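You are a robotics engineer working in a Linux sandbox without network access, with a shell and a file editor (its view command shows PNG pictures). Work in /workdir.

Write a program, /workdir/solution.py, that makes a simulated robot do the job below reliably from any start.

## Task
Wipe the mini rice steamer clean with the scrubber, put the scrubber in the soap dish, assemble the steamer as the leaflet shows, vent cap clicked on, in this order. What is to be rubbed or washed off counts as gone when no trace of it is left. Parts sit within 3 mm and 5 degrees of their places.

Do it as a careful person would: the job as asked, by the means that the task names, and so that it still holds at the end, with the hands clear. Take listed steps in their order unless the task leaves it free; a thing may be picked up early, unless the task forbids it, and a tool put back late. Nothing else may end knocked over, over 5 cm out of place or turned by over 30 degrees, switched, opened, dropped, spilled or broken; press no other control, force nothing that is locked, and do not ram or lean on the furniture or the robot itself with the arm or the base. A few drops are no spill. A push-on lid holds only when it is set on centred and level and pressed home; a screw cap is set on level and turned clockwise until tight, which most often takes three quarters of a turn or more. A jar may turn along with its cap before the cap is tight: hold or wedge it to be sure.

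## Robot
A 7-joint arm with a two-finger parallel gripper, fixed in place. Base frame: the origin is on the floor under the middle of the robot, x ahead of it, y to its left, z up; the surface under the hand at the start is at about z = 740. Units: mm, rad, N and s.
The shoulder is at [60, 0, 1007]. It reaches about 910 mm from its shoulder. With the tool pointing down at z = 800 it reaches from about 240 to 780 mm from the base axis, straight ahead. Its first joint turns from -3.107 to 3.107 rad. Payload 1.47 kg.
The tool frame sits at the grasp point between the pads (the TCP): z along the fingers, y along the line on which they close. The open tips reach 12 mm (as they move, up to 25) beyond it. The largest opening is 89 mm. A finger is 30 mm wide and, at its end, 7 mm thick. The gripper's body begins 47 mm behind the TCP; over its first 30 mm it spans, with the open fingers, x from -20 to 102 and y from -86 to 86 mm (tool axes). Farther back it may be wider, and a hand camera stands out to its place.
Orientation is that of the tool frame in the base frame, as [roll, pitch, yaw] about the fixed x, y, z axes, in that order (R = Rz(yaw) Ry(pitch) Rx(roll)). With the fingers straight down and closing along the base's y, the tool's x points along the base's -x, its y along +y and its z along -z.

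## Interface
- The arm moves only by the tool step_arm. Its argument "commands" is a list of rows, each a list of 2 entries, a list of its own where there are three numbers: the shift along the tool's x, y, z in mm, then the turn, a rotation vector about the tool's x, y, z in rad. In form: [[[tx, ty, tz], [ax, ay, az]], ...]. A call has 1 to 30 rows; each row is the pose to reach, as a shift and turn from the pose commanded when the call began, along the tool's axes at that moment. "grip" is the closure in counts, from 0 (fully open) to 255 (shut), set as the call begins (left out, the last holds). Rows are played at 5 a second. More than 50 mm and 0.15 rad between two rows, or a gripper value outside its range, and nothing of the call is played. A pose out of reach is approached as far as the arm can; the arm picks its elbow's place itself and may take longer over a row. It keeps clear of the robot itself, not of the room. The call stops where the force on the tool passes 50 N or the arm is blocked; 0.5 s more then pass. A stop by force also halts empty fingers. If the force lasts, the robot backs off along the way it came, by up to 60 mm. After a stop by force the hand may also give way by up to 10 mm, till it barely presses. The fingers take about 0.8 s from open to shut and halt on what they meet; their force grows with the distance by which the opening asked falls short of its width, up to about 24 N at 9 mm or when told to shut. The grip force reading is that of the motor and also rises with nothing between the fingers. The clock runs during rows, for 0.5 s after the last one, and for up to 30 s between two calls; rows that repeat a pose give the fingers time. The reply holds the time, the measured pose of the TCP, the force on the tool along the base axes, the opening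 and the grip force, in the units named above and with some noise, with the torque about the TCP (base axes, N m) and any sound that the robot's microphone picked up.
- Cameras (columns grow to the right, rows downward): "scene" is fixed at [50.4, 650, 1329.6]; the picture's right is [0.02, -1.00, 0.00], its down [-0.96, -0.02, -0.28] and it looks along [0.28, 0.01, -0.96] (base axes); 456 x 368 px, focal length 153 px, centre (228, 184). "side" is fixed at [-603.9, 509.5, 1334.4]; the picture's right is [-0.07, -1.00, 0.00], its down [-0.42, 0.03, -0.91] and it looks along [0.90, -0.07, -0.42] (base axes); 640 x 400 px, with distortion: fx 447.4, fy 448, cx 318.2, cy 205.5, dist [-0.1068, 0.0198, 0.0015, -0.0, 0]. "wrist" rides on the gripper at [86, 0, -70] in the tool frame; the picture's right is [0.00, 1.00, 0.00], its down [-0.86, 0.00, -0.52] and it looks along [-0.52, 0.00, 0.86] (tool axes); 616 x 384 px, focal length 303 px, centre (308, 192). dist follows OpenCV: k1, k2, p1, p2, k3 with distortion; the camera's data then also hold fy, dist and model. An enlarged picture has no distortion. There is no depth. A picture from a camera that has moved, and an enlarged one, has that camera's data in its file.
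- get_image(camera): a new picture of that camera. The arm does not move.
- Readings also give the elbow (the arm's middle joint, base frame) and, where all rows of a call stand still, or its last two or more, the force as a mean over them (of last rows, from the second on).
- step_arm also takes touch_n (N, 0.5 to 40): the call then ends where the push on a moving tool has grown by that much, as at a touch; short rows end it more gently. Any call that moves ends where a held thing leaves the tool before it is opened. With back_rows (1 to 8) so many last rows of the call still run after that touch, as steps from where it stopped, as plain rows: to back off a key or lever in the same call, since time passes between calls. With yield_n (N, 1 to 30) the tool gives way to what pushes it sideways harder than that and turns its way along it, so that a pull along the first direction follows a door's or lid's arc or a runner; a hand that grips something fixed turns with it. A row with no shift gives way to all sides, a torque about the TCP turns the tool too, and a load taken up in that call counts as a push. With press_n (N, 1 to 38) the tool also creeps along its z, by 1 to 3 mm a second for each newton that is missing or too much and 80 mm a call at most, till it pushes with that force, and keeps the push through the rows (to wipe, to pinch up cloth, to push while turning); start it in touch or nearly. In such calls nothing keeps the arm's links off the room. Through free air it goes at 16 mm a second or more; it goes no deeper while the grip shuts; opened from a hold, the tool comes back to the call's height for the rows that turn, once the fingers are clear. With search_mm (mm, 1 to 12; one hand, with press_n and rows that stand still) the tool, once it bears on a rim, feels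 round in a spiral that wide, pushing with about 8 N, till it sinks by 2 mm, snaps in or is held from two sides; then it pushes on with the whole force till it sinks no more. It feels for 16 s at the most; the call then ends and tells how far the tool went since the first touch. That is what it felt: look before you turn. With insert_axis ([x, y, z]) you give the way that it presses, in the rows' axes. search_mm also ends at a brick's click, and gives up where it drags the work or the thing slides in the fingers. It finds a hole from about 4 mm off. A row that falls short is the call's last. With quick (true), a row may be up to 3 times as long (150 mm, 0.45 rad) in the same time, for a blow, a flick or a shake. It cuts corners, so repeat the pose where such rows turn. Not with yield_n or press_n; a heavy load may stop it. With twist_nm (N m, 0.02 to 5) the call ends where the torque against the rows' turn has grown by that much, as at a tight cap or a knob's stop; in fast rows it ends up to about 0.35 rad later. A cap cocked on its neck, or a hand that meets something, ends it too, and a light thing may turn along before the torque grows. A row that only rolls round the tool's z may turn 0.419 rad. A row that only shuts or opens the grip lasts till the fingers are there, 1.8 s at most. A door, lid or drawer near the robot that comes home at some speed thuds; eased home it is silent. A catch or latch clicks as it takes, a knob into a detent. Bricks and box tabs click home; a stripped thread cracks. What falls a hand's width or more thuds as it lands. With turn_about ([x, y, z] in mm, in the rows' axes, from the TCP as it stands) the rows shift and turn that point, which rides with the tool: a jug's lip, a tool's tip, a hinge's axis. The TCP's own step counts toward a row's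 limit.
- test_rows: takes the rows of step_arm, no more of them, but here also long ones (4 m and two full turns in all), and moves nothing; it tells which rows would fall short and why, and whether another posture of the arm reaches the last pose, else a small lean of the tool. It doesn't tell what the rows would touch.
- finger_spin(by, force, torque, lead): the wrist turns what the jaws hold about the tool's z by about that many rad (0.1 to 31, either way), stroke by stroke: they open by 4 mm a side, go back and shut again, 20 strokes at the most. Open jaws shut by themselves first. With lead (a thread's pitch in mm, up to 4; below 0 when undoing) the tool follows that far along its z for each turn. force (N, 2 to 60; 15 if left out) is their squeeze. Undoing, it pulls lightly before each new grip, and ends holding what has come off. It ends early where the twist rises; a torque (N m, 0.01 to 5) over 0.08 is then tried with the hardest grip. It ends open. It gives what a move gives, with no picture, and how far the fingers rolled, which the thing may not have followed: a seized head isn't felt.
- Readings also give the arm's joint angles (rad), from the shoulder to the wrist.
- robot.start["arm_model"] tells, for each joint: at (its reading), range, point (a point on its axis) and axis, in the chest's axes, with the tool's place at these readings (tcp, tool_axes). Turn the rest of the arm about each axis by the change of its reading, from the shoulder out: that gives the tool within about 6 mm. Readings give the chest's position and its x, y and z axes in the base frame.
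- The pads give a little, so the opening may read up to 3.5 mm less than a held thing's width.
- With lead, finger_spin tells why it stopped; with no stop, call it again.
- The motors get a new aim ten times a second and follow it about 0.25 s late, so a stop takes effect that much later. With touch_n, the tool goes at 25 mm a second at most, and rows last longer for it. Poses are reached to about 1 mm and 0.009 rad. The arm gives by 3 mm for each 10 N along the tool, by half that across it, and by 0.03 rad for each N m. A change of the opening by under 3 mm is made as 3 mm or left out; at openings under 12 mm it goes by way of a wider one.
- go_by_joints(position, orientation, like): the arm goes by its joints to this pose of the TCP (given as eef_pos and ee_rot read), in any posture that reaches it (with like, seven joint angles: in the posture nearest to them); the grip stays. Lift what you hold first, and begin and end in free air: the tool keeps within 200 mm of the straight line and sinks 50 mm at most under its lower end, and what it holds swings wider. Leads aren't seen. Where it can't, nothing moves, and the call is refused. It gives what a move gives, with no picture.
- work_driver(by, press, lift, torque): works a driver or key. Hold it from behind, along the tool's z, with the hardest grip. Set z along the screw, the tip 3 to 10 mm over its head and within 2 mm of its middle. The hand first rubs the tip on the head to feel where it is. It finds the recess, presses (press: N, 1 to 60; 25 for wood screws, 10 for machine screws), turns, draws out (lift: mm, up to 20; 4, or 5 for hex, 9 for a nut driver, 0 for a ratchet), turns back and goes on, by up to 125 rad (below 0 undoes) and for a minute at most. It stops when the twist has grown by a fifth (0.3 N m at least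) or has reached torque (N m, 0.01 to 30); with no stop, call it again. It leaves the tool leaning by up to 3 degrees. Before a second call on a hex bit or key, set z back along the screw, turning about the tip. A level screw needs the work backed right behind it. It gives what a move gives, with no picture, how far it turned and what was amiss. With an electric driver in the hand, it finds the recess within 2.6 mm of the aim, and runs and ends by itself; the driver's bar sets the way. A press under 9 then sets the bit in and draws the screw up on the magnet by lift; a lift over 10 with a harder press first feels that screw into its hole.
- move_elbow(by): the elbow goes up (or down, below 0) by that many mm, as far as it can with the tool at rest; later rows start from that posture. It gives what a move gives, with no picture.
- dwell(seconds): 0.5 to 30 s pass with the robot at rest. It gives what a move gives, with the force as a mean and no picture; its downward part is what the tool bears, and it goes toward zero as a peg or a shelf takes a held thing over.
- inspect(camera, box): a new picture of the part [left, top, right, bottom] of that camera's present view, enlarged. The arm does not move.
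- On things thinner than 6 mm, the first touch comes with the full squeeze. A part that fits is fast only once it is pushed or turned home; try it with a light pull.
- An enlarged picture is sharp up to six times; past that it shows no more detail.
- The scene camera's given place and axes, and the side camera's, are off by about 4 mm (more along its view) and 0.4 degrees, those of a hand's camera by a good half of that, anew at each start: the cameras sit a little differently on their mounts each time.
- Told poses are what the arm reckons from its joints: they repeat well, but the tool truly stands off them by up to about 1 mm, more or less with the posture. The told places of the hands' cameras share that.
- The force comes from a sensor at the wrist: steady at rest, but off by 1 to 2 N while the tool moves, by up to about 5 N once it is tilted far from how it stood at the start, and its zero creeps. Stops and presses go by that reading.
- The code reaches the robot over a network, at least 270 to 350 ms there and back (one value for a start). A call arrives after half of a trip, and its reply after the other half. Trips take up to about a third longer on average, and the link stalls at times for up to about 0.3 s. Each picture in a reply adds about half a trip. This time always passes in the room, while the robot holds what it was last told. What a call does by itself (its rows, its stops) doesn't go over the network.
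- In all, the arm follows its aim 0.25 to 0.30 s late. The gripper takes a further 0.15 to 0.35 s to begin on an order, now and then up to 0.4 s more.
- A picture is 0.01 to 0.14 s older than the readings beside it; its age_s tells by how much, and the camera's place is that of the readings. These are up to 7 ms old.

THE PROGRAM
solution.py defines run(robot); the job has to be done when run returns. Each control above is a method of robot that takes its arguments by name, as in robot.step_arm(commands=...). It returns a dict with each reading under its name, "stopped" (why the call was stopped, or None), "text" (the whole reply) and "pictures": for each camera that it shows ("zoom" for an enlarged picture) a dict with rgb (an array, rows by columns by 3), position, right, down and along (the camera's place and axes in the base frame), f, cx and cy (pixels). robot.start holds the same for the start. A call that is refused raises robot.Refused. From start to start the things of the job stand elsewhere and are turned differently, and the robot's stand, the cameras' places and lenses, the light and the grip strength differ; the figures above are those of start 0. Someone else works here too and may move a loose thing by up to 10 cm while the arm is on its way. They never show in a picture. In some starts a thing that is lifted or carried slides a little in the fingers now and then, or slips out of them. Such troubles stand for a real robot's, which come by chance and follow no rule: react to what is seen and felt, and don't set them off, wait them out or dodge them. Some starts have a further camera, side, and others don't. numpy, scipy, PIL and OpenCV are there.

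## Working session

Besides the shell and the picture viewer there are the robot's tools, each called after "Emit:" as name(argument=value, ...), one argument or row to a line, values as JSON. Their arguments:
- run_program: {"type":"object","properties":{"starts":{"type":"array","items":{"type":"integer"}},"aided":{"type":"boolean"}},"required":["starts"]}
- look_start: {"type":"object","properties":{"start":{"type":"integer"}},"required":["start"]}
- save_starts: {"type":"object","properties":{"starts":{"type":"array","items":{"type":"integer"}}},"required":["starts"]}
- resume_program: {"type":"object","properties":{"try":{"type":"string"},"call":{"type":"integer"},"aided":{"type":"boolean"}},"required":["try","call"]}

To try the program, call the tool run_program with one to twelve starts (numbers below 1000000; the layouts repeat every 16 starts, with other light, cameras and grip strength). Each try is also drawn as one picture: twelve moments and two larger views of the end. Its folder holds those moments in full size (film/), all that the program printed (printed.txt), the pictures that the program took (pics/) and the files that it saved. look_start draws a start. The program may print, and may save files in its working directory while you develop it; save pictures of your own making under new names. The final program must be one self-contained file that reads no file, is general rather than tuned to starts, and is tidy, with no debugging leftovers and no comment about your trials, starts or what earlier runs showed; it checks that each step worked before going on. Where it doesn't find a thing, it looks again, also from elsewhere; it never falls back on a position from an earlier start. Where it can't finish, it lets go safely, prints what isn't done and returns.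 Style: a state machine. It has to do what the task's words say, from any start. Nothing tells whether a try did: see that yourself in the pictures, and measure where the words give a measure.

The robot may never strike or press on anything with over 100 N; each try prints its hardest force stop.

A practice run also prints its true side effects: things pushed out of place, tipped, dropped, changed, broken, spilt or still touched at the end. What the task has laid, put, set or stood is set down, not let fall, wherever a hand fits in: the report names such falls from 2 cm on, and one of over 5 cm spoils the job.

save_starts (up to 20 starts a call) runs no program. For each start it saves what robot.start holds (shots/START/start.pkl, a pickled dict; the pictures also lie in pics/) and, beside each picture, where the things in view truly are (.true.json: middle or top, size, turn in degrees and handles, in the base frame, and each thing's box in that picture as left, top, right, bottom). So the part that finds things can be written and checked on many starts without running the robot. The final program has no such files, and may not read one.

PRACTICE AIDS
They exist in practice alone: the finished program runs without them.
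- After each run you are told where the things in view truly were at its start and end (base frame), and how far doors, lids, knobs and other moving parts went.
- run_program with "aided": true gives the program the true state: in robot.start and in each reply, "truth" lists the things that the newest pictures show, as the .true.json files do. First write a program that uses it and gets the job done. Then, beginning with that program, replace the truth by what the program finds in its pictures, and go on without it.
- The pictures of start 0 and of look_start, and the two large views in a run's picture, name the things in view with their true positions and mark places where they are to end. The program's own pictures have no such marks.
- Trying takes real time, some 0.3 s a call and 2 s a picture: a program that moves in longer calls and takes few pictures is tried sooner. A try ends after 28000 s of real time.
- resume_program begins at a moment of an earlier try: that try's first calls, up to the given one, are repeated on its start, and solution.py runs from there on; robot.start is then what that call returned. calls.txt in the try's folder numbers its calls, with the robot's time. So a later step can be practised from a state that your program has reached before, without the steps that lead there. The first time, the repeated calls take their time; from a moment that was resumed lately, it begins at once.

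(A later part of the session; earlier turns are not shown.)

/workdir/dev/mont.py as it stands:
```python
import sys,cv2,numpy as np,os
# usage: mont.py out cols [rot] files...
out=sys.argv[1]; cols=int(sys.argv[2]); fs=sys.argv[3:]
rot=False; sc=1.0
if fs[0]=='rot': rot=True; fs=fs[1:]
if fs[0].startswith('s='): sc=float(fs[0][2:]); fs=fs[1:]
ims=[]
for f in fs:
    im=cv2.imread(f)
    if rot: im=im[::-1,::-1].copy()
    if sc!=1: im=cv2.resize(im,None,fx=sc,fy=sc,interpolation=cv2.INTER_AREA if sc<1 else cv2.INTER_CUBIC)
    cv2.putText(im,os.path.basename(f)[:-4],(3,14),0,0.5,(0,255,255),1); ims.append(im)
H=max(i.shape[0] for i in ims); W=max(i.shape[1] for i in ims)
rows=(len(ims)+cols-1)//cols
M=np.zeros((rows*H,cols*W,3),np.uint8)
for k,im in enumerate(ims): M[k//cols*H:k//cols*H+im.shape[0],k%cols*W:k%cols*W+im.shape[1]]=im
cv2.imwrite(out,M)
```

View /workdir/runs/020_start30/film.png

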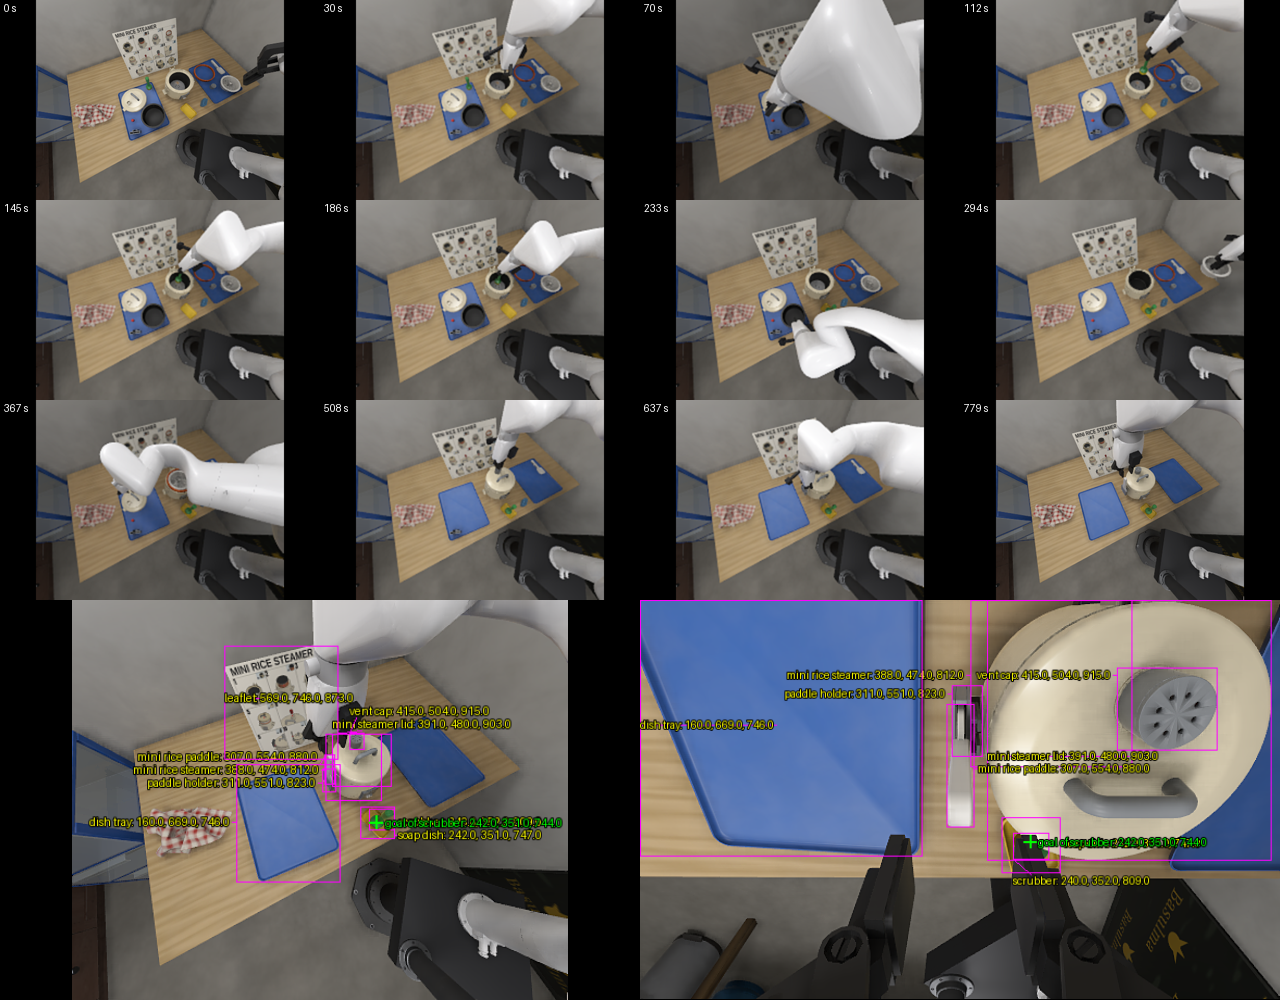

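Emit:
run_program(
  starts=[20,21,22,23,24,25,26,28,29,31,32,33],
  aided=true,
)

```text
start 20: the program ran to its end; ended at 788 s after 406 calls; force stops 0; side effects: none; picture: runs/021_start20/film.png
truly, at the start (base frame, mm): scrubber middle [338.0, 627.0, 809.0], turned 131.0 degrees; mini rice steamer middle [419.0, 446.0, 812.0], turned -46.0 degrees; wand dish top [342.0, 274.0, 744.0], turned 156.0 degrees; mini steamer pot middle [131.0, 510.0, 787.0], turned 131.0 degrees; steam basket middle [571.0, 83.0, 761.0], turned 135.0 degrees; sealing ring middle [631.0, 278.0, 752.0], turned 135.0 degrees; mini steamer lid middle [196.0, 694.0, 776.0], turned 69.0 degrees; steam valve middle [64.0, 638.0, 754.0], turned 131.0 degrees; drip cup middle [448.0, 158.0, 768.0], turned 35.0 degrees; paddle holder middle [7.0, 583.0, 771.0], turned 26.0 degrees; mini rice paddle middle [730.0, 179.0, 750.0], turned 83.0 degrees; vent cap middle [516.0, 198.0, 757.0], turned 135.0 degrees; soap dish middle [342.0, 274.0, 747.0], turned 156.0 degrees
truly, at the end (base frame, mm): scrubber middle [342.0, 274.0, 809.0], turned 49.0 degrees; mini rice steamer middle [419.0, 446.0, 812.0], turned -46.0 degrees; wand dish top [342.0, 274.0, 744.0], turned 156.0 degrees; mini steamer pot middle [417.0, 447.0, 829.0], turned 40.0 degrees; steam basket middle [419.0, 447.0, 858.0], turned 164.0 degrees; sealing ring middle [417.0, 448.0, 870.0], turned 164.0 degrees; mini steamer lid middle [423.0, 452.0, 903.0], turned -46.0 degrees; steam valve middle [448.0, 477.0, 911.0], turned 85.0 degrees; drip cup middle [491.0, 371.0, 824.0], turned -46.0 degrees; paddle holder middle [343.0, 525.0, 823.0], turned -46.0 degrees; mini rice paddle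 middle [339.0, 528.0, 880.0], turned -46.0 degrees; vent cap middle [448.0, 476.0, 915.0], turned 165.0 degrees; dish tray middle [167.0, 614.0, 746.0], turned -49.0 degrees; soap dish middle [342.0, 274.0, 747.0], turned 156.0 degrees
pick (pot): the pot is no longer where it was
The steamer is clean and assembled.

start 21: the program ran to its end; ended at 767 s after 394 calls; force stops 0; side effects: none; picture: runs/021_start21/film.png
truly, at the start (base frame, mm): scrubber middle [541.0, 105.0, 809.0], turned 91.0 degrees; mini rice steamer middle [451.0, -85.0, 812.0], turned -92.0 degrees; wand dish top [276.0, -47.0, 744.0], turned -76.0 degrees; mini steamer pot middle [307.0, 149.0, 787.0], turned 91.0 degrees; steam basket middle [327.0, -447.0, 761.0], turned 87.0 degrees; sealing ring middle [513.0, -363.0, 752.0], turned 87.0 degrees; mini steamer lid middle [476.0, 248.0, 776.0], turned 29.0 degrees; steam valve middle [338.0, 290.0, 754.0], turned 91.0 degrees; drip cup middle [296.0, -197.0, 764.0], turned 99.0 degrees; paddle holder middle [260.0, 285.0, 771.0], turned -14.0 degrees; mini rice paddle middle [505.0, -503.0, 750.0], turned 36.0 degrees; vent cap middle [350.0, -333.0, 757.0], turned -126.0 degrees
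truly, at the end (base frame, mm): scrubber middle [275.0, -48.0, 809.0], turned -60.0 degrees; mini rice steamer middle [451.0, -85.0, 812.0], turned -92.0 degrees; wand dish top [276.0, -47.0, 744.0], turned -76.0 degrees; mini steamer pot middle [451.0, -82.0, 829.0], turned 14.0 degrees; steam basket middle [452.0, -82.0, 858.0], turned 130.0 degrees; sealing ring middle [450.0, -83.0, 870.0], turned 115.0 degrees; mini steamer lid middle [458.0, -83.0, 903.0], turned -92.0 degrees; steam valve middle [493.0, -84.0, 911.0], turned 29.0 degrees; drip cup middle [448.0, -189.0, 824.0], turned 88.0 degrees; paddle holder middle [454.0, 25.0, 823.0], turned -92.0 degrees; mini rice paddle middle [453.0, 29.0, 880.0], turned -92.0 degrees; vent cap middle [493.0, -84.0, 915.0], turned -97.0 degrees; dish tray middle [401.0, 206.0, 746.0], turned -89.0 degrees; soap dish middle [276.0, -47.0, 747.0], turned -76.0 degrees; leaflet middle [774.0, -76.0, 873.0], turned -91.0 degrees
The steamer is clean and assembled.

start 22: the program ran to its end; ended at 774 s after 405 calls; force stops 0; side effects: none; picture: runs/021_start22/film.png
truly, at the start (base frame, mm): scrubber middle [546.0, 150.0, 809.0], turned 88.0 degrees; mini rice steamer middle [472.0, -35.0, 812.0], turned -87.0 degrees; wand dish top [280.0, -13.0, 744.0], turned -15.0 degrees; mini steamer pot middle [315.0, 207.0, 787.0], turned 88.0 degrees; steam basket middle [330.0, -399.0, 761.0], turned 85.0 degrees; sealing ring middle [519.0, -320.0, 752.0], turned 85.0 degrees; mini steamer lid middle [489.0, 296.0, 776.0], turned 26.0 degrees; steam valve middle [354.0, 345.0, 754.0], turned 88.0 degrees; drip cup middle [322.0, -233.0, 768.0], turned 52.0 degrees; paddle holder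 middle [275.0, 345.0, 771.0], turned -17.0 degrees; mini rice paddle middle [507.0, -459.0, 750.0], turned 33.0 degrees; vent cap middle [383.0, -283.0, 757.0], turned 85.0 degrees
truly, at the end (base frame, mm): scrubber middle [279.0, -13.0, 809.0], turned 135.0 degrees; mini rice steamer middle [472.0, -35.0, 812.0], turned -87.0 degrees; wand dish top [280.0, -13.0, 744.0], turned -15.0 degrees; mini steamer pot middle [471.0, -32.0, 829.0], turned 0.0 degrees; steam basket middle [472.0, -31.0, 858.0], turned 147.0 degrees; sealing ring middle [472.0, -33.0, 870.0], turned 117.0 degrees; mini steamer lid middle [478.0, -33.0, 903.0], turned -88.0 degrees; steam valve middle [514.0, -31.0, 911.0], turned 47.0 degrees; drip cup middle [476.0, -140.0, 824.0], turned 92.0 degrees; paddle holder middle [466.0, 75.0, 823.0], turned -87.0 degrees; mini rice paddle middle [466.0, 80.0, 880.0], turned -87.0 degrees; vent cap middle [513.0, -31.0, 915.0], turned 117.0 degrees; dish tray middle [413.0, 258.0, 746.0], turned -92.0 degrees; soap dish middle [280.0, -13.0, 747.0], turned -15.0 degrees; leaflet middle [779.0, -21.0, 873.0], turned -79.0 degrees
The steamer is clean and assembled.

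start 23: the program ran to its end; ended at 727 s after 389 calls; force stops 0; side effects: none; picture: runs/021_start23/film.png
truly, at the start (base frame, mm): scrubber middle [637.0, 195.0, 809.0], turned 88.0 degrees; mini rice steamer middle [514.0, 14.0, 812.0], turned -87.0 degrees; wand dish top [347.0, 52.0, 744.0], turned -94.0 degrees; mini steamer pot middle [406.0, 251.0, 787.0], turned 88.0 degrees; steam basket middle [367.0, -349.0, 761.0], turned 90.0 degrees; sealing ring middle [548.0, -254.0, 752.0], turned 90.0 degrees; mini steamer lid middle [579.0, 341.0, 776.0], turned 26.0 degrees; steam valve middle [444.0, 390.0, 754.0], turned 88.0 degrees; drip cup middle [352.0, -121.0, 764.0], turned 137.0 degrees; paddle holder middle [365.0, 389.0, 771.0], turned -17.0 degrees; mini rice paddle middle [548.0, -394.0, 750.0], turned 39.0 degrees; vent cap middle [395.0, -235.0, 757.0], turned 7.0 degrees
truly, at the end (base frame, mm): scrubber middle [347.0, 52.0, 809.0], turned 129.0 degrees; mini rice steamer middle [514.0, 14.0, 812.0], turned -87.0 degrees; wand dish top [347.0, 52.0, 744.0], turned -94.0 degrees; mini steamer pot middle [513.0, 19.0, 829.0], turned 1.0 degrees; steam basket middle [513.0, 19.0, 858.0], turned 139.0 degrees; sealing ring middle [513.0, 16.0, 870.0], turned 108.0 degrees; mini steamer lid middle [519.0, 16.0, 903.0], turned -87.0 degrees; steam valve middle [555.0, 19.0, 911.0], turned 47.0 degrees; drip cup middle [518.0, -91.0, 824.0], turned 93.0 degrees; paddle holder middle [508.0, 124.0, 823.0], turned -87.0 degrees; mini rice paddle middle [508.0, 128.0, 880.0], turned -87.0 degrees; vent cap middle [554.0, 18.0, 915.0], turned 25.0 degrees; soap dish middle [347.0, 52.0, 747.0], turned -94.0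 degrees; dish tray middle [503.0, 303.0, 746.0], turned -92.0 degrees; leaflet middle [842.0, -85.0, 873.0], turned -88.0 degrees
The steamer is clean and assembled.

start 24: the program ran to its end; ended at 803 s after 416 calls; force stops 0; side effects: none; picture: runs/021_start24/film.png
truly, at the start (base frame, mm): scrubber middle [282.0, 625.0, 809.0], turned 127.0 degrees; mini rice steamer middle [353.0, 438.0, 812.0], turned -45.0 degrees; wand dish top [257.0, 283.0, 744.0], turned 46.0 degrees; mini steamer pot middle [67.0, 522.0, 787.0], turned 127.0 degrees; steam basket middle [514.0, 82.0, 761.0], turned 133.0 degrees; sealing ring middle [583.0, 275.0, 752.0], turned 133.0 degrees; mini steamer lid middle [145.0, 701.0, 776.0], turned 65.0 degrees; steam valve middle [10.0, 654.0, 754.0], turned 127.0 degrees; drip cup middle [386.0, 198.0, 768.0], turned -33.0 degrees; paddle holder middle [-51.0, 604.0, 771.0], turned 22.0 degrees; mini rice paddle middle [678.0, 172.0, 750.0], turned 81.0 degrees; vent cap middle [475.0, 198.0, 757.0], turned -49.0 degrees; dish tray middle [549.0, 189.0, 746.0], turned -47.0 degrees; soap dish middle [257.0, 283.0, 747.0], turned 46.0 degrees
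truly, at the end (base frame, mm): scrubber middle [257.0, 284.0, 809.0], turned -158.0 degrees; mini rice steamer middle [353.0, 438.0, 812.0], turned -45.0 degrees; wand dish top [257.0, 283.0, 744.0], turned 46.0 degrees; mini steamer pot middle [350.0, 441.0, 829.0], turned 39.0 degrees; steam basket middle [350.0, 442.0, 858.0], turned 179.0 degrees; sealing ring middle [350.0, 440.0, 870.0], turned 164.0 degrees; mini steamer lid middle [356.0, 445.0, 903.0], turned -45.0 degrees; steam valve middle [381.0, 470.0, 911.0], turned 103.0 degrees; drip cup middle [427.0, 364.0, 824.0], turned -45.0 degrees; paddle holder middle [275.0, 516.0, 823.0], turned -44.0 degrees; mini rice paddle middle [272.0, 518.0, 880.0], turned -43.0 degrees; vent cap middle [381.0, 470.0, 916.0], turned -18.0 degrees; dish tray middle [110.0, 623.0, 746.0], turned -53.0 degrees; soap dish middle [257.0, 283.0, 747.0], turned 46.0 degrees; leaflet middle [600.0, 670.0, 873.0], turned -53.0 degrees
pick (basket): the basket is no longer where it was
The steamer is clean and assembled.

start 25: the program ran to its end; ended at 804 s after 409 calls; force stops 0; side effects: none; picture: runs/021_start25/film.png
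truly, at the start (base frame, mm): scrubber middle [348.0, 634.0, 809.0], turned 133.0 degrees; mini rice steamer middle [411.0, 431.0, 812.0], turned -45.0 degrees; wand dish top [299.0, 317.0, 744.0], turned -43.0 degrees; mini steamer pot middle [145.0, 509.0, 787.0], turned 133.0 degrees; steam basket middle [571.0, 67.0, 761.0], turned 133.0 degrees; sealing ring middle [651.0, 249.0, 752.0], turned 133.0 degrees; mini steamer lid middle [204.0, 695.0, 776.0], turned 71.0 degrees; steam valve middle [74.0, 634.0, 754.0], turned 133.0 degrees; drip cup middle [442.0, 176.0, 768.0], turned 131.0 degrees; paddle holder middle [19.0, 578.0, 771.0], turned 28.0 degrees; mini rice paddle middle [734.0, 158.0, 750.0], turned 81.0 degrees; vent cap middle [521.0, 185.0, 757.0], turned 133.0 degrees
truly, at the end (base frame, mm): scrubber middle [299.0, 318.0, 809.0], turned -165.0 degrees; mini rice steamer middle [411.0, 431.0, 812.0], turned -45.0 degrees; wand dish top [299.0, 317.0, 744.0], turned -43.0 degrees; mini steamer pot middle [407.0, 433.0, 829.0], turned 58.0 degrees; steam basket middle [408.0, 432.0, 858.0], turned 161.0 degrees; sealing ring middle [408.0, 433.0, 870.0], turned 164.0 degrees; mini steamer lid middle [413.0, 437.0, 903.0], turned -44.0 degrees; steam valve middle [438.0, 463.0, 911.0], turned 88.0 degrees; drip cup middle [485.0, 357.0, 824.0], turned 135.0 degrees; paddle holder middle [332.0, 508.0, 823.0], turned -45.0 degrees; mini rice paddle middle [329.0, 511.0, 880.0], turned -45.0 degrees; vent cap middle [438.0, 462.0, 916.0], turned 179.0 degrees; dish tray middle [177.0, 614.0, 746.0], turned -47.0 degrees; soap dish middle [299.0, 317.0, 747.0], turned -43.0 degrees; leaflet middle [720.0, 587.0, 873.0], turned -38.0 degrees
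pick (paddle): the paddle is no longer where it was
The steamer is clean and assembled.

start 26: the program ran to its end; ended at 753 s after 396 calls; force stops 0; side effects: none; picture: runs/021_start26/film.png
truly, at the start (base frame, mm): scrubber middle [276.0, 641.0, 809.0], turned 135.0 degrees; mini rice steamer middle [339.0, 454.0, 812.0], turned 44.0 degrees; wand dish top [227.0, 297.0, 744.0], turned 121.0 degrees; mini steamer pot middle [78.0, 509.0, 787.0], turned 135.0 degrees; steam basket middle [510.0, 72.0, 761.0], turned 135.0 degrees; sealing ring middle [571.0, 268.0, 752.0], turned 135.0 degrees; mini steamer lid middle [130.0, 697.0, 776.0], turned 73.0 degrees; steam valve middle [2.0, 631.0, 754.0], turned 135.0 degrees; drip cup middle [391.0, 288.0, 764.0], turned 135.0 degrees; paddle holder middle [-51.0, 573.0, 771.0], turned 30.0 degrees; mini rice paddle middle [670.0, 169.0, 750.0], turned 84.0 degrees; vent cap middle [456.0, 188.0, 757.0], turned 135.0 degrees; soap dish middle [227.0, 297.0, 747.0], turned 121.0 degrees
truly, at the end (base frame, mm): scrubber middle [228.0, 297.0, 809.0], turned -165.0 degrees; mini rice steamer middle [339.0, 454.0, 812.0], turned 44.0 degrees; wand dish top [227.0, 297.0, 744.0], turned 121.0 degrees; mini steamer pot middle [337.0, 451.0, 829.0], turned 74.0 degrees; steam basket middle [338.0, 451.0, 858.0], turned -176.0 degrees; sealing ring middle [337.0, 451.0, 870.0], turned 179.0 degrees; mini steamer lid middle [333.0, 457.0, 903.0], turned 45.0 degrees; steam valve middle [308.0, 481.0, 911.0], turned 105.0 degrees; drip cup middle [414.0, 526.0, 824.0], turned -135.0 degrees; paddle holder middle [261.0, 376.0, 823.0], turned 44.0 degrees; mini rice paddle middle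 [257.0, 374.0, 880.0], turned 44.0 degrees; vent cap middle [308.0, 482.0, 915.0], turned 169.0 degrees; soap dish middle [227.0, 297.0, 747.0], turned 121.0 degrees; dish tray middle [106.0, 615.0, 746.0], turned -45.0 degrees; dish tray middle [540.0, 181.0, 746.0], turned -45.0 degrees
The steamer is clean and assembled.

start 28: the program ran to its end; ended at 757 s after 394 calls; force stops 0; side effects: none; picture: runs/021_start28/film.png
truly, at the start (base frame, mm): scrubber middle [348.0, 628.0, 809.0], turned 134.0 degrees; mini rice steamer middle [431.0, 450.0, 812.0], turned -43.0 degrees; wand dish top [275.0, 352.0, 744.0], turned -41.0 degrees; mini steamer pot middle [149.0, 499.0, 787.0], turned 134.0 degrees; steam basket middle [599.0, 60.0, 761.0], turned 141.0 degrees; sealing ring middle [639.0, 260.0, 752.0], turned 141.0 degrees; mini steamer lid middle [203.0, 687.0, 776.0], turned 72.0 degrees; steam valve middle [74.0, 623.0, 754.0], turned 134.0 degrees; drip cup middle [342.0, 249.0, 764.0], turned -97.0 degrees; paddle holder middle [20.0, 565.0, 771.0], turned 29.0 degrees; mini rice paddle middle [748.0, 173.0, 750.0], turned 90.0 degrees; vent cap middle [533.0, 169.0, 757.0], turned 141.0 degrees; soap dish middle [275.0, 352.0, 747.0], turned -41.0 degrees
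truly, at the end (base frame, mm): scrubber middle [275.0, 352.0, 809.0], turned 175.0 degrees; mini rice steamer middle [431.0, 450.0, 812.0], turned -43.0 degrees; wand dish top [275.0, 352.0, 744.0], turned -41.0 degrees; mini steamer pot middle [427.0, 453.0, 829.0], turned 63.0 degrees; steam basket middle [428.0, 452.0, 858.0], turned -172.0 degrees; sealing ring middle [428.0, 453.0, 870.0], turned 159.0 degrees; mini steamer lid middle [434.0, 457.0, 903.0], turned -42.0 degrees; steam valve middle [457.0, 484.0, 911.0], turned 92.0 degrees; drip cup middle [508.0, 380.0, 824.0], turned 137.0 degrees; paddle holder middle [350.0, 524.0, 823.0], turned -42.0 degrees; mini rice paddle middle [345.0, 528.0, 880.0], turned -42.0 degrees; vent cap middle [458.0, 483.0, 916.0], turned 159.0 degrees; dish tray middle [178.0, 605.0, 746.0], turned -46.0 degrees; soap dish middle [275.0, 352.0, 747.0], turned -41.0 degrees; leaflet middle [727.0, 624.0, 873.0], turned -62.0 degrees
The steamer is clean and assembled.

start 29: the program ran to its end; ended at 781 s after 391 calls; force stops 0; side effects: none; picture: runs/021_start29/film.png
truly, at the start (base frame, mm): scrubber middle [382.0, 535.0, 809.0], turned 135.0 degrees; mini rice steamer middle [463.0, 339.0, 812.0], turned -55.0 degrees; wand dish top [316.0, 214.0, 744.0], turned 156.0 degrees; mini steamer pot middle [184.0, 403.0, 787.0], turned 135.0 degrees; steam basket middle [635.0, -48.0, 761.0], turned 137.0 degrees; sealing ring middle [688.0, 149.0, 752.0], turned 137.0 degrees; mini steamer lid middle [236.0, 591.0, 776.0], turned 73.0 degrees; steam valve middle [108.0, 525.0, 754.0], turned 135.0 degrees; drip cup middle [435.0, 108.0, 764.0], turned -100.0 degrees; paddle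 holder middle [55.0, 467.0, 771.0], turned 30.0 degrees; mini rice paddle middle [791.0, 54.0, 750.0], turned 86.0 degrees; vent cap middle [516.0, 12.0, 757.0], turned -50.0 degrees; dish tray middle [212.0, 509.0, 746.0], turned -45.0 degrees; soap dish middle [316.0, 214.0, 747.0], turned 156.0 degrees
truly, at the end (base frame, mm): scrubber middle [316.0, 214.0, 809.0], turned -9.0 degrees; mini rice steamer middle [463.0, 340.0, 812.0], turned -55.0 degrees; wand dish top [316.0, 214.0, 744.0], turned 156.0 degrees; mini steamer pot middle [460.0, 342.0, 829.0], turned 50.0 degrees; steam basket middle [460.0, 344.0, 858.0], turned 173.0 degrees; sealing ring middle [461.0, 342.0, 870.0], turned 173.0 degrees; mini steamer lid middle [465.0, 345.0, 903.0], turned -55.0 degrees; steam valve middle [494.0, 365.0, 911.0], turned 80.0 degrees; drip cup middle [523.0, 254.0, 824.0], turned 125.0 degrees; paddle holder middle [399.0, 429.0, 823.0], turned -55.0 degrees; mini rice paddle middle [397.0, 432.0, 880.0], turned -54.0 degrees; vent cap middle [494.0, 365.0, 916.0], turned 0.0 degrees; dish tray middle [212.0, 509.0, 746.0], turned -45.0 degrees; soap dish middle [316.0, 214.0, 747.0], turned 156.0 degrees; leaflet middle [740.0, 596.0, 873.0], turned -54.0 degrees
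The steamer is clean and assembled.

start 31: the program ran to its end; ended at 800 s after 397 calls; force stops 0; side effects: none; picture: runs/021_start31/film.png
truly, at the start (base frame, mm): scrubber middle [382.0, 535.0, 809.0], turned 135.0 degrees; mini rice steamer middle [461.0, 350.0, 812.0], turned -43.0 degrees; wand dish top [360.0, 183.0, 744.0], turned -17.0 degrees; mini steamer pot middle [184.0, 403.0, 787.0], turned 135.0 degrees; steam basket middle [622.0, -11.0, 761.0], turned 128.0 degrees; sealing ring middle [707.0, 175.0, 752.0], turned 128.0 degrees; mini steamer lid middle [236.0, 591.0, 776.0], turned 73.0 degrees; steam valve middle [108.0, 525.0, 754.0], turned 135.0 degrees; drip cup middle [522.0, 91.0, 768.0], turned 49.0 degrees; paddle holder middle [55.0, 467.0, 771.0], turned 30.0 degrees; mini rice paddle middle [793.0, 65.0, 750.0], turned 76.0 degrees; vent cap middle [582.0, 110.0, 757.0], turned 128.0 degrees
truly, at the end (base frame, mm): scrubber middle [360.0, 183.0, 809.0], turned 13.0 degrees; mini rice steamer middle [461.0, 350.0, 812.0], turned -43.0 degrees; wand dish top [360.0, 183.0, 744.0], turned -17.0 degrees; mini steamer pot middle [458.0, 352.0, 829.0], turned 61.0 degrees; steam basket middle [458.0, 353.0, 858.0], turned 174.0 degrees; sealing ring middle [459.0, 351.0, 870.0], turned 159.0 degrees; mini steamer lid middle [464.0, 356.0, 903.0], turned -44.0 degrees; steam valve middle [488.0, 382.0, 911.0], turned 91.0 degrees; drip cup middle [536.0, 277.0, 824.0], turned -43.0 degrees; paddle holder middle [381.0, 425.0, 823.0], turned -43.0 degrees; mini rice paddle middle [378.0, 428.0, 880.0], turned -43.0 degrees; vent cap middle [488.0, 382.0, 915.0], turned 144.0 degrees; dish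 tray middle [212.0, 509.0, 746.0], turned -45.0 degrees; soap dish middle [360.0, 183.0, 747.0], turned -17.0 degrees; leaflet middle [723.0, 590.0, 873.0], turned -35.0 degrees
The steamer is clean and assembled.

start 32: the program ran to its end; ended at 758 s after 399 calls; force stops 0; side effects: none; picture: runs/021_start32/film.png
truly, at the start (base frame, mm): scrubber middle [350.0, 709.0, 809.0], turned 135.0 degrees; mini rice steamer middle [396.0, 485.0, 812.0], turned -40.0 degrees; wand dish top [257.0, 344.0, 744.0], turned -133.0 degrees; mini steamer pot middle [151.0, 579.0, 787.0], turned 135.0 degrees; steam basket middle [561.0, 122.0, 761.0], turned 134.0 degrees; sealing ring middle [619.0, 320.0, 752.0], turned -46.0 degrees; mini steamer lid middle [205.0, 767.0, 776.0], turned 73.0 degrees; steam valve middle [76.0, 702.0, 754.0], turned 135.0 degrees; drip cup middle [332.0, 267.0, 764.0], turned -31.0 degrees; paddle holder middle [23.0, 644.0, 771.0], turned 30.0 degrees; mini rice paddle middle [722.0, 217.0, 750.0], turned 84.0 degrees; vent cap middle [508.0, 238.0, 757.0], turned 134.0 degrees
truly, at the end (base frame, mm): scrubber middle [257.0, 346.0, 809.0], turned -163.0 degrees; mini rice steamer middle [396.0, 485.0, 812.0], turned -40.0 degrees; wand dish top [257.0, 344.0, 744.0], turned -133.0 degrees; mini steamer pot middle [392.0, 487.0, 829.0], turned 65.0 degrees; steam basket middle [394.0, 487.0, 858.0], turned 170.0 degrees; sealing ring middle [392.0, 486.0, 870.0], turned -9.0 degrees; mini steamer lid middle [397.0, 492.0, 903.0], turned -39.0 degrees; steam valve middle [420.0, 519.0, 911.0], turned 111.0 degrees; drip cup middle [476.0, 418.0, 824.0], turned -40.0 degrees; paddle holder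 middle [311.0, 555.0, 823.0], turned -40.0 degrees; mini rice paddle middle [308.0, 558.0, 880.0], turned -39.0 degrees; vent cap middle [420.0, 519.0, 915.0], turned 170.0 degrees; dish tray middle [180.0, 685.0, 746.0], turned -45.0 degrees; soap dish middle [257.0, 344.0, 747.0], turned -133.0 degrees; leaflet middle [684.0, 663.0, 873.0], turned -33.0 degrees
The steamer is clean and assembled.

start 33: the program ran to its end; ended at 766 s after 396 calls; force stops 0; side effects: none; picture: runs/021_start33/film.png
truly, at the start (base frame, mm): scrubber middle [549.0, 252.0, 809.0], turned 85.0 degrees; mini rice steamer middle [470.0, 65.0, 812.0], turned -90.0 degrees; wand dish top [277.0, 95.0, 744.0], turned 52.0 degrees; mini steamer pot middle [322.0, 321.0, 787.0], turned 85.0 degrees; steam basket middle [330.0, -294.0, 761.0], turned 90.0 degrees; sealing ring middle [511.0, -198.0, 752.0], turned 90.0 degrees; mini steamer lid middle [500.0, 401.0, 776.0], turned 23.0 degrees; steam valve middle [368.0, 457.0, 754.0], turned 85.0 degrees; drip cup middle [286.0, -38.0, 764.0], turned -147.0 degrees; paddle holder middle [289.0, 461.0, 771.0], turned -20.0 degrees; mini rice paddle middle [511.0, -338.0, 750.0], turned 39.0 degrees; vent cap middle [373.0, -174.0, 757.0], turned 90.0 degrees; dish tray middle [428.0, -239.0, 746.0], turned -90.0 degrees
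truly, at the end (base frame, mm): scrubber middle [278.0, 95.0, 809.0], turned 125.0 degrees; mini rice steamer middle [470.0, 65.0, 812.0], turned -90.0 degrees; wand dish top [277.0, 95.0, 744.0], turned 52.0 degrees; mini steamer pot middle [469.0, 68.0, 829.0], turned -19.0 degrees; steam basket middle [469.0, 70.0, 858.0], turned 151.0 degrees; sealing ring middle [469.0, 68.0, 870.0], turned 121.0 degrees; mini steamer lid middle [475.0, 68.0, 903.0], turned -91.0 degrees; steam valve middle [510.0, 67.0, 911.0], turned 55.0 degrees; drip cup middle [469.0, -40.0, 824.0], turned -90.0 degrees; paddle holder middle [469.0, 175.0, 823.0], turned -90.0 degrees; mini rice paddle middle [469.0, 178.0, 880.0], turned -90.0 degrees; vent cap middle [510.0, 67.0, 915.0], turned 135.0 degrees; dish tray middle [422.0, 367.0, 746.0], turned -95.0 degrees; soap dish middle [277.0, 95.0, 747.0], turned 52.0 degrees; leaflet middle [773.0, 1.0, 873.0], turned -83.0 degrees
The steamer is clean and assembled.
```

```bash
cd /workdir && python dev/dg.py 021 | grep -v "gbj\|0.00 \[0. 0. 0.\] place lid"
```

```text
021_start20 scr:-0.9/0.6,0.2/0° pot:9.9/0.7,0.7/0° bas:0.1/0.7,0.1/0° rin:4.6/0.8,0.2/0° lid:0.4/0.7,0.3/0° val:0.5/0.5,0.2/0° cap:1.0 cup:0.1/0.5,-0.1/1° hol:-1.2/0.3,-0.9/0° pad:-0.2/0.9,0.0/0°
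  pick pot call 93 @102: Trouble('the pot is no longer where it was')
021_start21 scr:-1.6/1.6,-0.2/0° pot:9.4/0.7,0.5/0° bas:0.3/0.5,0.5/0° rin:5.2/0.5,0.3/0° lid:1.6/0.7,0.3/0° val:0.1/0.6,-0.6/0° cap:0.8 cup:-0.0/0.5,0.1/1° hol:-0.8/0.8,-0.9/0° pad:-0.3/1.0,0.6/0°
021_start22 scr:-1.2/0.7,0.1/0° pot:9.0/0.7,0.3/0° bas:0.4/0.4,0.2/0° rin:4.3/0.5,0.5/0° lid:0.9/0.3,0.7/0° val:0.2/0.0,-0.2/0° cap:1.2 cup:0.5/0.1,0.2/1° hol:-0.3/0.4,-0.4/0° pad:-0.4/0.7,0.5/0°
  held scrubber #014 0.94 [-0.1 -0.   3.3] [ 0.  -0.6  0. ]
  held valve #058 1.00 [-0.3 -0.2  3.1] [ 0.  -0.6 -0. ]
  held paddle #089 1.00 [ 2.8 -0.2  1.7] [-0.2  3.1  0.3]
021_start23 scr:-1.0/0.7,-0.3/0° pot:10.2/1.9,0.4/0° bas:0.3/0.5,0.3/0° rin:6.2/0.6,0.9/0° lid:1.3/0.4,0.7/0° val:1.1/0.6,-0.7/0° cap:1.0 cup:0.6/0.4,0.2/1° hol:-0.2/0.1,-0.3/0° pad:-0.3/1.4,0.3/0°
021_start24 scr:-0.2/1.2,1.0/0° pot:8.4/1.3,0.6/0° bas:0.4/0.1,0.4/0° rin:4.9/1.4,0.4/0° lid:1.2/0.6,0.5/0° val:0.2/0.2,-0.2/0° cap:1.2 cup:0.2/0.3,0.3/1° hol:-0.7/0.1,-0.5/1° pad:0.9/0.6,-0.1/1°
  held pot #027 0.99 [ 0.2 -4.7  5.3] [ 4.  -0.5 -0.1]
  pick basket call 136 @144: Trouble('the basket is no longer where it was')
  held lid #053 0.93 [0.1 1.3 1. ] [-2.7  1.6 -1. ]
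  held paddle #096 0.90 [-11.6   0.3  -4. ] [-0.2 -0.4 -0. ]
021_start25 scr:-0.7/1.7,0.3/0° pot:9.1/0.8,0.5/0° bas:0.2/0.5,0.2/0° rin:4.1/0.1,0.4/0° lid:0.6/0.2,-0.0/0° val:0.8/0.3,0.1/0° cap:1.2 cup:0.2/0.2,-0.2/1° hol:-0.7/0.4,-0.8/0° pad:0.3/1.0,0.2/0°
  pick paddle call 351 @360: Trouble('the paddle is no longer where it was')
  held paddle #095 0.88 [-4.4  1.  -0.5] [-0.7 -1.4  0. ]
021_start26 scr:-1.5/0.7,-0.5/0° pot:9.5/1.0,-0.1/0° bas:0.6/0.3,0.3/0° rin:4.0/0.4,0.7/0° lid:1.1/0.5,0.1/1° val:0.6/0.2,0.0/0° cap:1.4 cup:0.1/0.6,0.2/1° hol:-0.7/0.5,-0.7/0° pad:0.6/0.4,-0.4/0°
  held scrubber #014 0.92 [-0.7 -0.   3.3] [ 0.  -0.3  0. ]
  held ring #042 0.94 [ 0.5 -1.6  7.3] [3.7 0.2 0. ]
021_start28 scr:-3.2/0.8,-1.9/0° pot:9.3/1.9,0.3/0° bas:0.3/0.4,0.5/0° rin:5.9/1.1,0.6/0° lid:1.4/0.2,0.6/0° val:0.4/0.6,0.1/0° cap:1.0 cup:0.5/0.6,0.3/1° hol:-0.3/0.5,-0.5/0° pad:-0.5/1.5,0.3/0°
  base dish #017 0.62 [-1.3 -0.8 -0.1] place scrubber call 79
021_start29 scr:-0.6/1.3,0.3/0° pot:9.6/1.3,0.6/0° bas:0.6/0.7,0.5/0° rin:4.2/0.5,0.2/0° lid:0.9/0.1,0.1/0° val:0.6/0.4,0.2/1° cap:0.9 cup:-0.3/0.4,-0.5/1° hol:-0.8/0.7,-1.1/0° pad:0.2/1.0,0.2/1°
  held scrubber #018 0.86 [-1.1  0.1  3.4] [-0.1  0.3  0. ]
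021_start31 scr:-0.6/1.2,0.2/0° pot:10.0/1.4,0.4/0° bas:0.2/0.2,0.3/0° rin:5.2/0.9,0.6/0° lid:0.5/0.6,0.2/1° val:0.4/0.3,0.3/0° cap:1.0 cup:0.4/0.1,0.1/1° hol:-0.3/0.9,-0.6/0° pad:0.3/0.4,0.4/1°
021_start32 scr:2.2/1.4,0.5/0° pot:9.6/1.0,0.6/0° bas:0.2/0.3,0.1/0° rin:5.3/1.4,-0.0/0° lid:0.6/0.2,0.2/1° val:-0.2/0.6,-0.5/0° cap:1.2 cup:0.1/0.4,-0.3/1° hol:-0.8/0.4,-0.9/1° pad:-0.1/1.3,-0.1/0°
021_start33 scr:-0.6/1.2,0.3/0° pot:9.9/0.9,0.4/0° bas:0.5/1.2,0.5/0° rin:5.1/0.6,0.3/0° lid:0.2/0.4,0.3/1° val:0.6/0.5,-0.2/0° cap:1.5 cup:-0.0/0.3,0.1/1° hol:-0.9/0.4,-0.7/0° pad:-0.7/4.3,-0.2/3°/0.6,0.2/0°
```

```bash
cd /workdir && for d in runs/0*_start*; do if [ -f $d/log.txt ]; then grep -n -B3 -A2 "left the tool" $d/log.txt | cut -c1-230 | sed "s|^|$(basename $d) |"; fi; done | head -90; grep -c "slipped out" runs/*/log.txt | grep -v ":0"
```

```text
015_start1 508-FIT 088_pick_paddle 0.93 n182 [ 512.9 -337.6  750.4] y0.1 t90.0 d [ 0.2 -0.   0.1] [-0. -0. -0.] T [512.0, -338.0, 750.0] y39.0 t90 z[744.0, 757.0]
015_start1 509-  352 641s step_arm {'commands': 6, 'touch_n': 5} [533.3, -337.7, 770.3] F [-0.4, 0.0, -0.4] M [-0.01, -0.06, 0.01] gap 37.1 gf 0.1   
015_start1 510-  353 643s step_arm {'commands': 4, 'grip': 255} [533.2, -337.7, 770.5] F [-0.4, 0.0, 0.0] M [-0.03, -0.06, 0.01] gap 17.9 gf 28.4   
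015_start1 511:  354 645s step_arm {'commands': 4} [533.5, -337.7, 800.4] F [-0.6, -0.2, -0.8] M [0.02, -0.08, 0.0] gap 0.0 gf 20.1 q [-0.61  0.57 -0.01  1.75  0.01  0.82 -0.63] STOP stopped in row 4: the held thing left the tool; the comman
015_start1 512-!! Trouble('the arm did not get through')
015_start1 513->> pick (paddle): the arm did not get through
015_start1 --
015_start1 568-  396 734s step_arm {'commands': 6, 'touch_n': 5} [342.5, 309.1, 774.4] F [-0.9, 0.3, -0.3] M [-0.03, -0.08, -0.02] gap 37.4 gf 0.1   
015_start1 569-  397 737s step_arm {'commands': 4, 'grip': 255} [342.5, 309.2, 774.6] F [-0.9, 0.3, -0.2] M [-0.03, -0.07, -0.01] gap 17.6 gf 27.8   
015_start1 570-  398 738s step_arm {'commands': 4} [341.9, 308.9, 804.1] F [-1.1, 0.2, -1.1] M [0.01, -0.06, -0.05] gap 17.6 gf 28.3   
015_start1 571:  399 741s step_arm {'commands': 10} [341.4, 308.7, 968.9] F [-0.9, 0.3, -0.2] M [-0.03, -0.05, -0.01] gap 0.0 gf 22.8 q [ 0.81  0.08 -0.32  2.02  0.61  1.48 -2.31] STOP stopped in row 9: the held thing left the tool; the comm
015_start1 572-!! Trouble('the arm did not get through')
015_start1 573->> pick (paddle): the arm did not get through
016_start2 266-  190 376s dwell {'seconds': 0.5} [545.8, 331.5, 843.9] F [-0.5, 0.8, -0.1] M [-0.11, -0.07, 0.0] gap 33.1 gf 0.0   
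016_start2 267-  191 378s step_arm {'commands': 8, 'touch_n': 5} [545.8, 330.7, 813.7] F [-0.4, 0.7, -0.2] M [-0.11, -0.06, 0.0] gap 33.1 gf 0.1   
016_start2 268-  192 380s step_arm {'commands': 4, 'grip': 255} [545.6, 330.6, 813.6] F [-0.4, 0.6, -0.3] M [0.01, -0.28, 0.02] gap 13.9 gf 27.6   
016_start2 269:  193 382s step_arm {'commands': 4} [546.5, 330.6, 843.8] F [-0.4, 0.7, -0.1] M [-0.1, -0.04, -0.01] gap 0.0 gf 21.0 q [ 0.35  0.54  0.29  1.7  -0.19  0.93  0.22] STOP stopped in row 4: the held thing left the tool; the comman
016_start2 270-!! Trouble('the arm did not get through')
016_start2 271->> pick (lid): the arm did not get through
016_start5 153-  118 264s step_arm {'commands': 11, 'touch_n': 5} [238.0, 167.9, 838.2] F [0.1, -0.7, -0.6] M [0.06, -0.05, 0.06] gap 35.4 gf 0.1   
016_start5 154-  119 266s step_arm {'commands': 4, 'grip': 255} [237.8, 167.9, 838.2] F [0.0, -0.5, -0.7] M [0.06, 0.05, 0.07] gap 9.9 gf 28.1   
016_start5 155-  120 268s step_arm {'commands': 4} [237.3, 168.4, 868.7] F [0.1, -0.6, -0.2] M [0.08, -0.21, 0.11] gap 6.1 gf 27.8   
016_start5 156:  121 269s step_arm {'commands': 8} [237.7, 167.9, 883.7] F [0.3, -0.4, -0.9] M [0.02, -0.04, 0.04] gap 0.0 gf 22.0 q [ 0.81 -0.92  0.29  3.05 -0.19  0.88 -0.19] STOP stopped in row 1: the held thing left the tool; the command
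016_start5 157-!! Trouble('the arm did not get through')
016_start5 158->> pick (pot): the arm did not get through
016_start5 --
016_start5 627-  431 780s step_arm {'commands': 6, 'touch_n': 5} [356.6, -446.8, 777.2] F [-0.4, -0.6, -0.9] M [0.08, 0.06, -0.14] gap 37.7 gf 0.0   
016_start5 628-  432 782s step_arm {'commands': 4, 'grip': 255} [356.9, -446.7, 777.0] F [-0.5, -0.7, -1.3] M [0.1, 0.09, -0.15] gap 17.7 gf 27.9   
016_start5 629-  433 784s step_arm {'commands': 4} [356.3, -446.8, 806.9] F [-0.3, -0.8, -1.5] M [0.11, 0.1, -0.16] gap 17.7 gf 28.0   
016_start5 630:  434 786s step_arm {'commands': 10} [356.6, -446.5, 891.1] F [-0.3, -0.8, -0.5] M [0.1, 0.05, -0.16] gap 0.0 gf 22.9 q [-0.5   0.88 -0.41  1.15 -0.29  1.76  2.32] STOP stopped in row 5: the held thing left the tool; the comma
016_start5 631-!! Trouble('the arm did not get through')
016_start5 632->> pick (paddle): the arm did not get through
016_start7 307-FIT 050_pick_ring 0.96 n304 [ 528.6 -251.   757.2] y0.0 t0.0 d [0.1 0.1 0.7] [0. 0. 0.] T [526.0, -250.0, 752.0] y86.0 t0 z[744.0, 760.0]
016_start7 308-  210 419s step_arm {'commands': 5, 'touch_n': 5} [488.7, -320.6, 782.0] F [0.1, -0.3, 1.1] M [0.04, 0.02, 0.0] gap 30.4 gf 0.0   
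016_start7 309-  211 422s step_arm {'commands': 4, 'grip': 255} [488.7, -320.8, 783.3] F [0.5, -0.2, 3.3] M [0.0, -0.06, -0.01] gap 6.9 gf 28.1   
016_start7 310:  212 423s step_arm {'commands': 4} [488.7, -320.7, 799.7] F [0.4, -0.2, 0.5] M [0.03, 0.06, 0.0] gap 0.0 gf 22.3 q [-0.15  0.5  -0.52  1.96  0.35  0.77 -0.36] STOP stopped in row 3: the held thing left the tool; the commanded
016_start7 311-!! Trouble('the arm did not get through')
016_start7 312->> pick (sealing ring): the arm did not get through
016_start7 --
016_start7 357-FIT 055_pick_ring 1.00 n113 [ 534.3 -256.5  756.9] y0.0 t0.0 d [ 0.3 -0.2 -0.5] [0. 0. 0.] T [532.0, -254.0, 752.0] y81.0 t0 z[744.0, 760.0]
016_start7 358-FIT 056_pick_ring 1.00 n306 [ 534.  -256.3  757.3] y0.0 t0.0 d [-0.3  0.2  0.3] [0. 0. 0.] T [532.0, -254.0, 752.0] y81.0 t0 z[744.0, 760.0]
016_start7 359-  243 480s step_arm {'commands': 5, 'touch_n': 5} [477.7, -312.6, 782.7] F [0.0, -0.3, 0.6] M [0.05, -0.01, -0.01] gap 30.4 gf 0.1   
016_start7 360:  244 482s step_arm {'commands': 4, 'grip': 255} [477.5, -312.6, 782.8] F [-0.4, -0.4, 2.1] M [0.14, 0.03, 0.01] gap 0.0 gf 22.2 q [-0.16  0.5  -0.5   2.02  0.36  0.71 -0.11] STOP stopped in row 3: the held thing left the tool
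016_start7 361-!! Trouble('the sealing ring is not between the fingers')
016_start7 362->> pick (sealing ring): the sealing ring is not between the fingers
016_start7 --
016_start7 385-  260 510s dwell {'seconds': 0.5} [481.2, -315.9, 801.9] F [0.0, -0.3, 0.6] M [0.05, -0.01, -0.01] gap 29.9 gf 0.1   
016_start7 386-  261 512s step_arm {'commands': 5, 'touch_n': 5} [481.2, -316.2, 782.5] F [0.0, -0.4, 1.0] M [0.05, -0.01, -0.01] gap 29.9 gf 0.0   
016_start7 387-  262 514s step_arm {'commands': 4, 'grip': 255} [481.2, -316.2, 782.8] F [0.2, -0.7, 1.1] M [0.08, 0.02, -0.02] gap 7.1 gf 28.0   
016_start7 388:  263 516s step_arm {'commands': 4} [481.7, -316.3, 813.3] F [-0.1, -0.2, 0.8] M [0.02, -0.02, 0.0] gap 0.0 gf 21.8 q [-0.14  0.46 -0.54  1.99  0.33  0.79 -0.09] STOP stopped in row 4: the held thing left the tool; the command
016_start7 389-!! Trouble('the arm did not get through')
016_start7 390->> pick (sealing ring): the arm did not get through
016_start7 --
016_start7 435-FIT 064_pick_ring 1.00 n121 [ 546.7 -260.1  756.5] y0.0 t0.0 d [ 0.1 -0.1 -0.4] [0. 0. 0.] T [543.0, -260.0, 752.0] y76.0 t0 z[744.0, 760.0]
016_start7 436-FIT 065_pick_ring 1.00 n314 [ 546.6 -260.1  756.8] y0.0 t0.0 d [-0.1  0.1  0.3] [0. 0. 0.] T [543.0, -260.0, 752.0] y76.0 t0 z[744.0, 760.0]
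016_start7 437-  294 573s step_arm {'commands': 5, 'touch_n': 5} [567.1, -182.8, 781.8] F [0.0, -0.6, 1.1] M [0.09, -0.01, -0.01] gap 30.8 gf 0.0   
016_start7 438:  295 575s step_arm {'commands': 4, 'grip': 255} [567.0, -182.7, 782.3] F [-0.9, -0.3, 2.8] M [0.08, -0.03, 0.02] gap 0.0 gf 22.0 q [ 0.07  0.53 -0.44  1.95  0.33  0.73 -0.3 ] STOP stopped in row 4: the held thing left the too
016_start7 439-!! Trouble('the sealing ring is not between the fingers')
016_start7 440->> pick (sealing ring): the sealing ring is not between the fingers
018_start11 286-FIT 050_pick_lid 0.95 n312 [136.9 693.6 776.2] y74.3 t0.0 d [ 0.1 -0.1  0.1] [ 0.   0.  -0.2] T [130.0, 697.0, 776.0] y73.0 t0 z[744.0, 807.0]
018_start11 287-  206 408s step_arm {'commands': 8, 'touch_n': 5} [152.4, 689.0, 813.7] F [0.1, 0.0, 0.3] M [0.01, 0.01, 0.02] gap 33.2 gf 0.0   
018_start11 288-  207 410s step_arm {'commands': 4, 'grip': 255} [152.5, 689.0, 813.7] F [-0.2, -0.2, 0.4] M [0.02, -0.01, 0.04] gap 14.0 gf 27.6   
018_start11 289:  208 411s step_arm {'commands': 4} [151.6, 689.7, 844.0] F [-0.1, 0.1, -0.1] M [-0.01, -0.02, 0.01] gap 0.0 gf 21.2 q [ 1.25  1.    0.39  0.93 -0.34  1.26  0.27] STOP stopped in row 4: the held thing left the tool; the comman
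018_start11 290:!! Trouble('stopped in row 4: the held thing left the tool; the commanded pose is now the measured one')
018_start11 291:>> pick (lid): stopped in row 4: the held thing left the tool; the commanded pose is now the measured one
018_start11 292-== recover lid call 208
018_start11 293-  209 413s dwell {'seconds': 0.5} [151.5, 689.6, 843.8] F [-0.1, 0.0, 0.0] M [0.01, -0.01, 0.01] gap 0.0 gf 21.2   
```

```bash
cd /workdir && for d in runs/02[01]_start*; do echo $(basename $d) $(grep PLATE $d/log.txt | cut -d' ' -f3- | tr '\n' '|'); done; rm -f v/a.png; python dev/mont.py v/a.png 3 s=0.5 $(for s in 20 21 22 23 24 25; do ls runs/021_start$s/ov/*_plate.png | head -3; done)
```

```text
020_start16 max 0.395 bright 144 [751, 627, 559, 496, 342]|max 0.016 bright 139 [0, 0, 0, 0, 0]|max 0.021 bright 133 [1, 0, 0, 0, 0]|
020_start17 max 0.379 bright 132 [745, 645, 562, 497, 337]|max 0.012 bright 132 [0, 0, 0, 0, 0]|max 0.009 bright 144 [0, 0, 0, 0, 0]|
020_start18 max 0.407 bright 113 [722, 629, 563, 495, 344]|max 0.014 bright 116 [0, 0, 0, 0, 0]|max 0.021 bright 108 [3, 0, 0, 0, 0]|
020_start19 max 0.388 bright 149 [729, 632, 564, 507, 344]|max 0.017 bright 155 [0, 0, 0, 0, 0]|max 0.013 bright 161 [0, 0, 0, 0, 0]|
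020_start27 max 0.386 bright 130 [729, 650, 563, 497, 346]|max 0.020 bright 131 [0, 0, 0, 0, 0]|max 0.021 bright 133 [5, 0, 0, 0, 0]|
020_start30 max 0.387 bright 152 [749, 649, 567, 504, 352]|max 0.010 bright 141 [0, 0, 0, 0, 0]|max 0.016 bright 155 [0, 0, 0, 0, 0]|
021_start20 max 0.387 bright 139 [727, 631, 564, 501, 344]|max 0.015 bright 134 [0, 0, 0, 0, 0]|max 0.021 bright 125 [4, 0, 0, 0, 0]|
021_start21 max 0.401 bright 136 [708, 626, 553, 484, 339]|max 0.009 bright 145 [0, 0, 0, 0, 0]|max 0.010 bright 139 [0, 0, 0, 0, 0]|
021_start22 max 0.394 bright 147 [735, 629, 549, 485, 341]|max 0.009 bright 132 [0, 0, 0, 0, 0]|max 0.008 bright 134 [0, 0, 0, 0, 0]|
021_start23 max 0.402 bright 140 [785, 634, 563, 499, 351]|max 0.030 bright 133 [50, 0, 0, 0, 0]|max 0.024 bright 145 [27, 0, 0, 0, 0]|
021_start24 max 0.387 bright 133 [734, 642, 569, 500, 352]|max 0.013 bright 134 [0, 0, 0, 0, 0]|max 0.013 bright 131 [0, 0, 0, 0, 0]|
021_start25 max 0.381 bright 147 [743, 642, 565, 494, 347]|max 0.013 bright 122 [0, 0, 0, 0, 0]|max 0.013 bright 133 [0, 0, 0, 0, 0]|
021_start26 max 0.348 bright 153 [732, 634, 552, 493, 327]|max 0.012 bright 139 [0, 0, 0, 0, 0]|max 0.011 bright 146 [0, 0, 0, 0, 0]|
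021_start28 max 0.383 bright 133 [738, 637, 567, 497, 340]|max 0.009 bright 139 [0, 0, 0, 0, 0]|max 0.008 bright 137 [0, 0, 0, 0, 0]|
021_start29 max 0.400 bright 117 [724, 628, 575, 506, 354]|max 0.012 bright 118 [0, 0, 0, 0, 0]|max 0.013 bright 121 [0, 0, 0, 0, 0]|
021_start31 max 0.404 bright 130 [712, 621, 551, 488, 341]|max 0.009 bright 137 [0, 0, 0, 0, 0]|max 0.011 bright 132 [0, 0, 0, 0, 0]|
021_start32 max 0.400 bright 130 [749, 642, 573, 508, 348]|max 0.012 bright 120 [0, 0, 0, 0, 0]|max 0.013 bright 129 [0, 0, 0, 0, 0]|
021_start33 max 0.389 bright 123 [734, 641, 570, 500, 348]|max 0.009 bright 123 [0, 0, 0, 0, 0]|max 0.009 bright 132 [0, 0, 0, 0, 0]|
```

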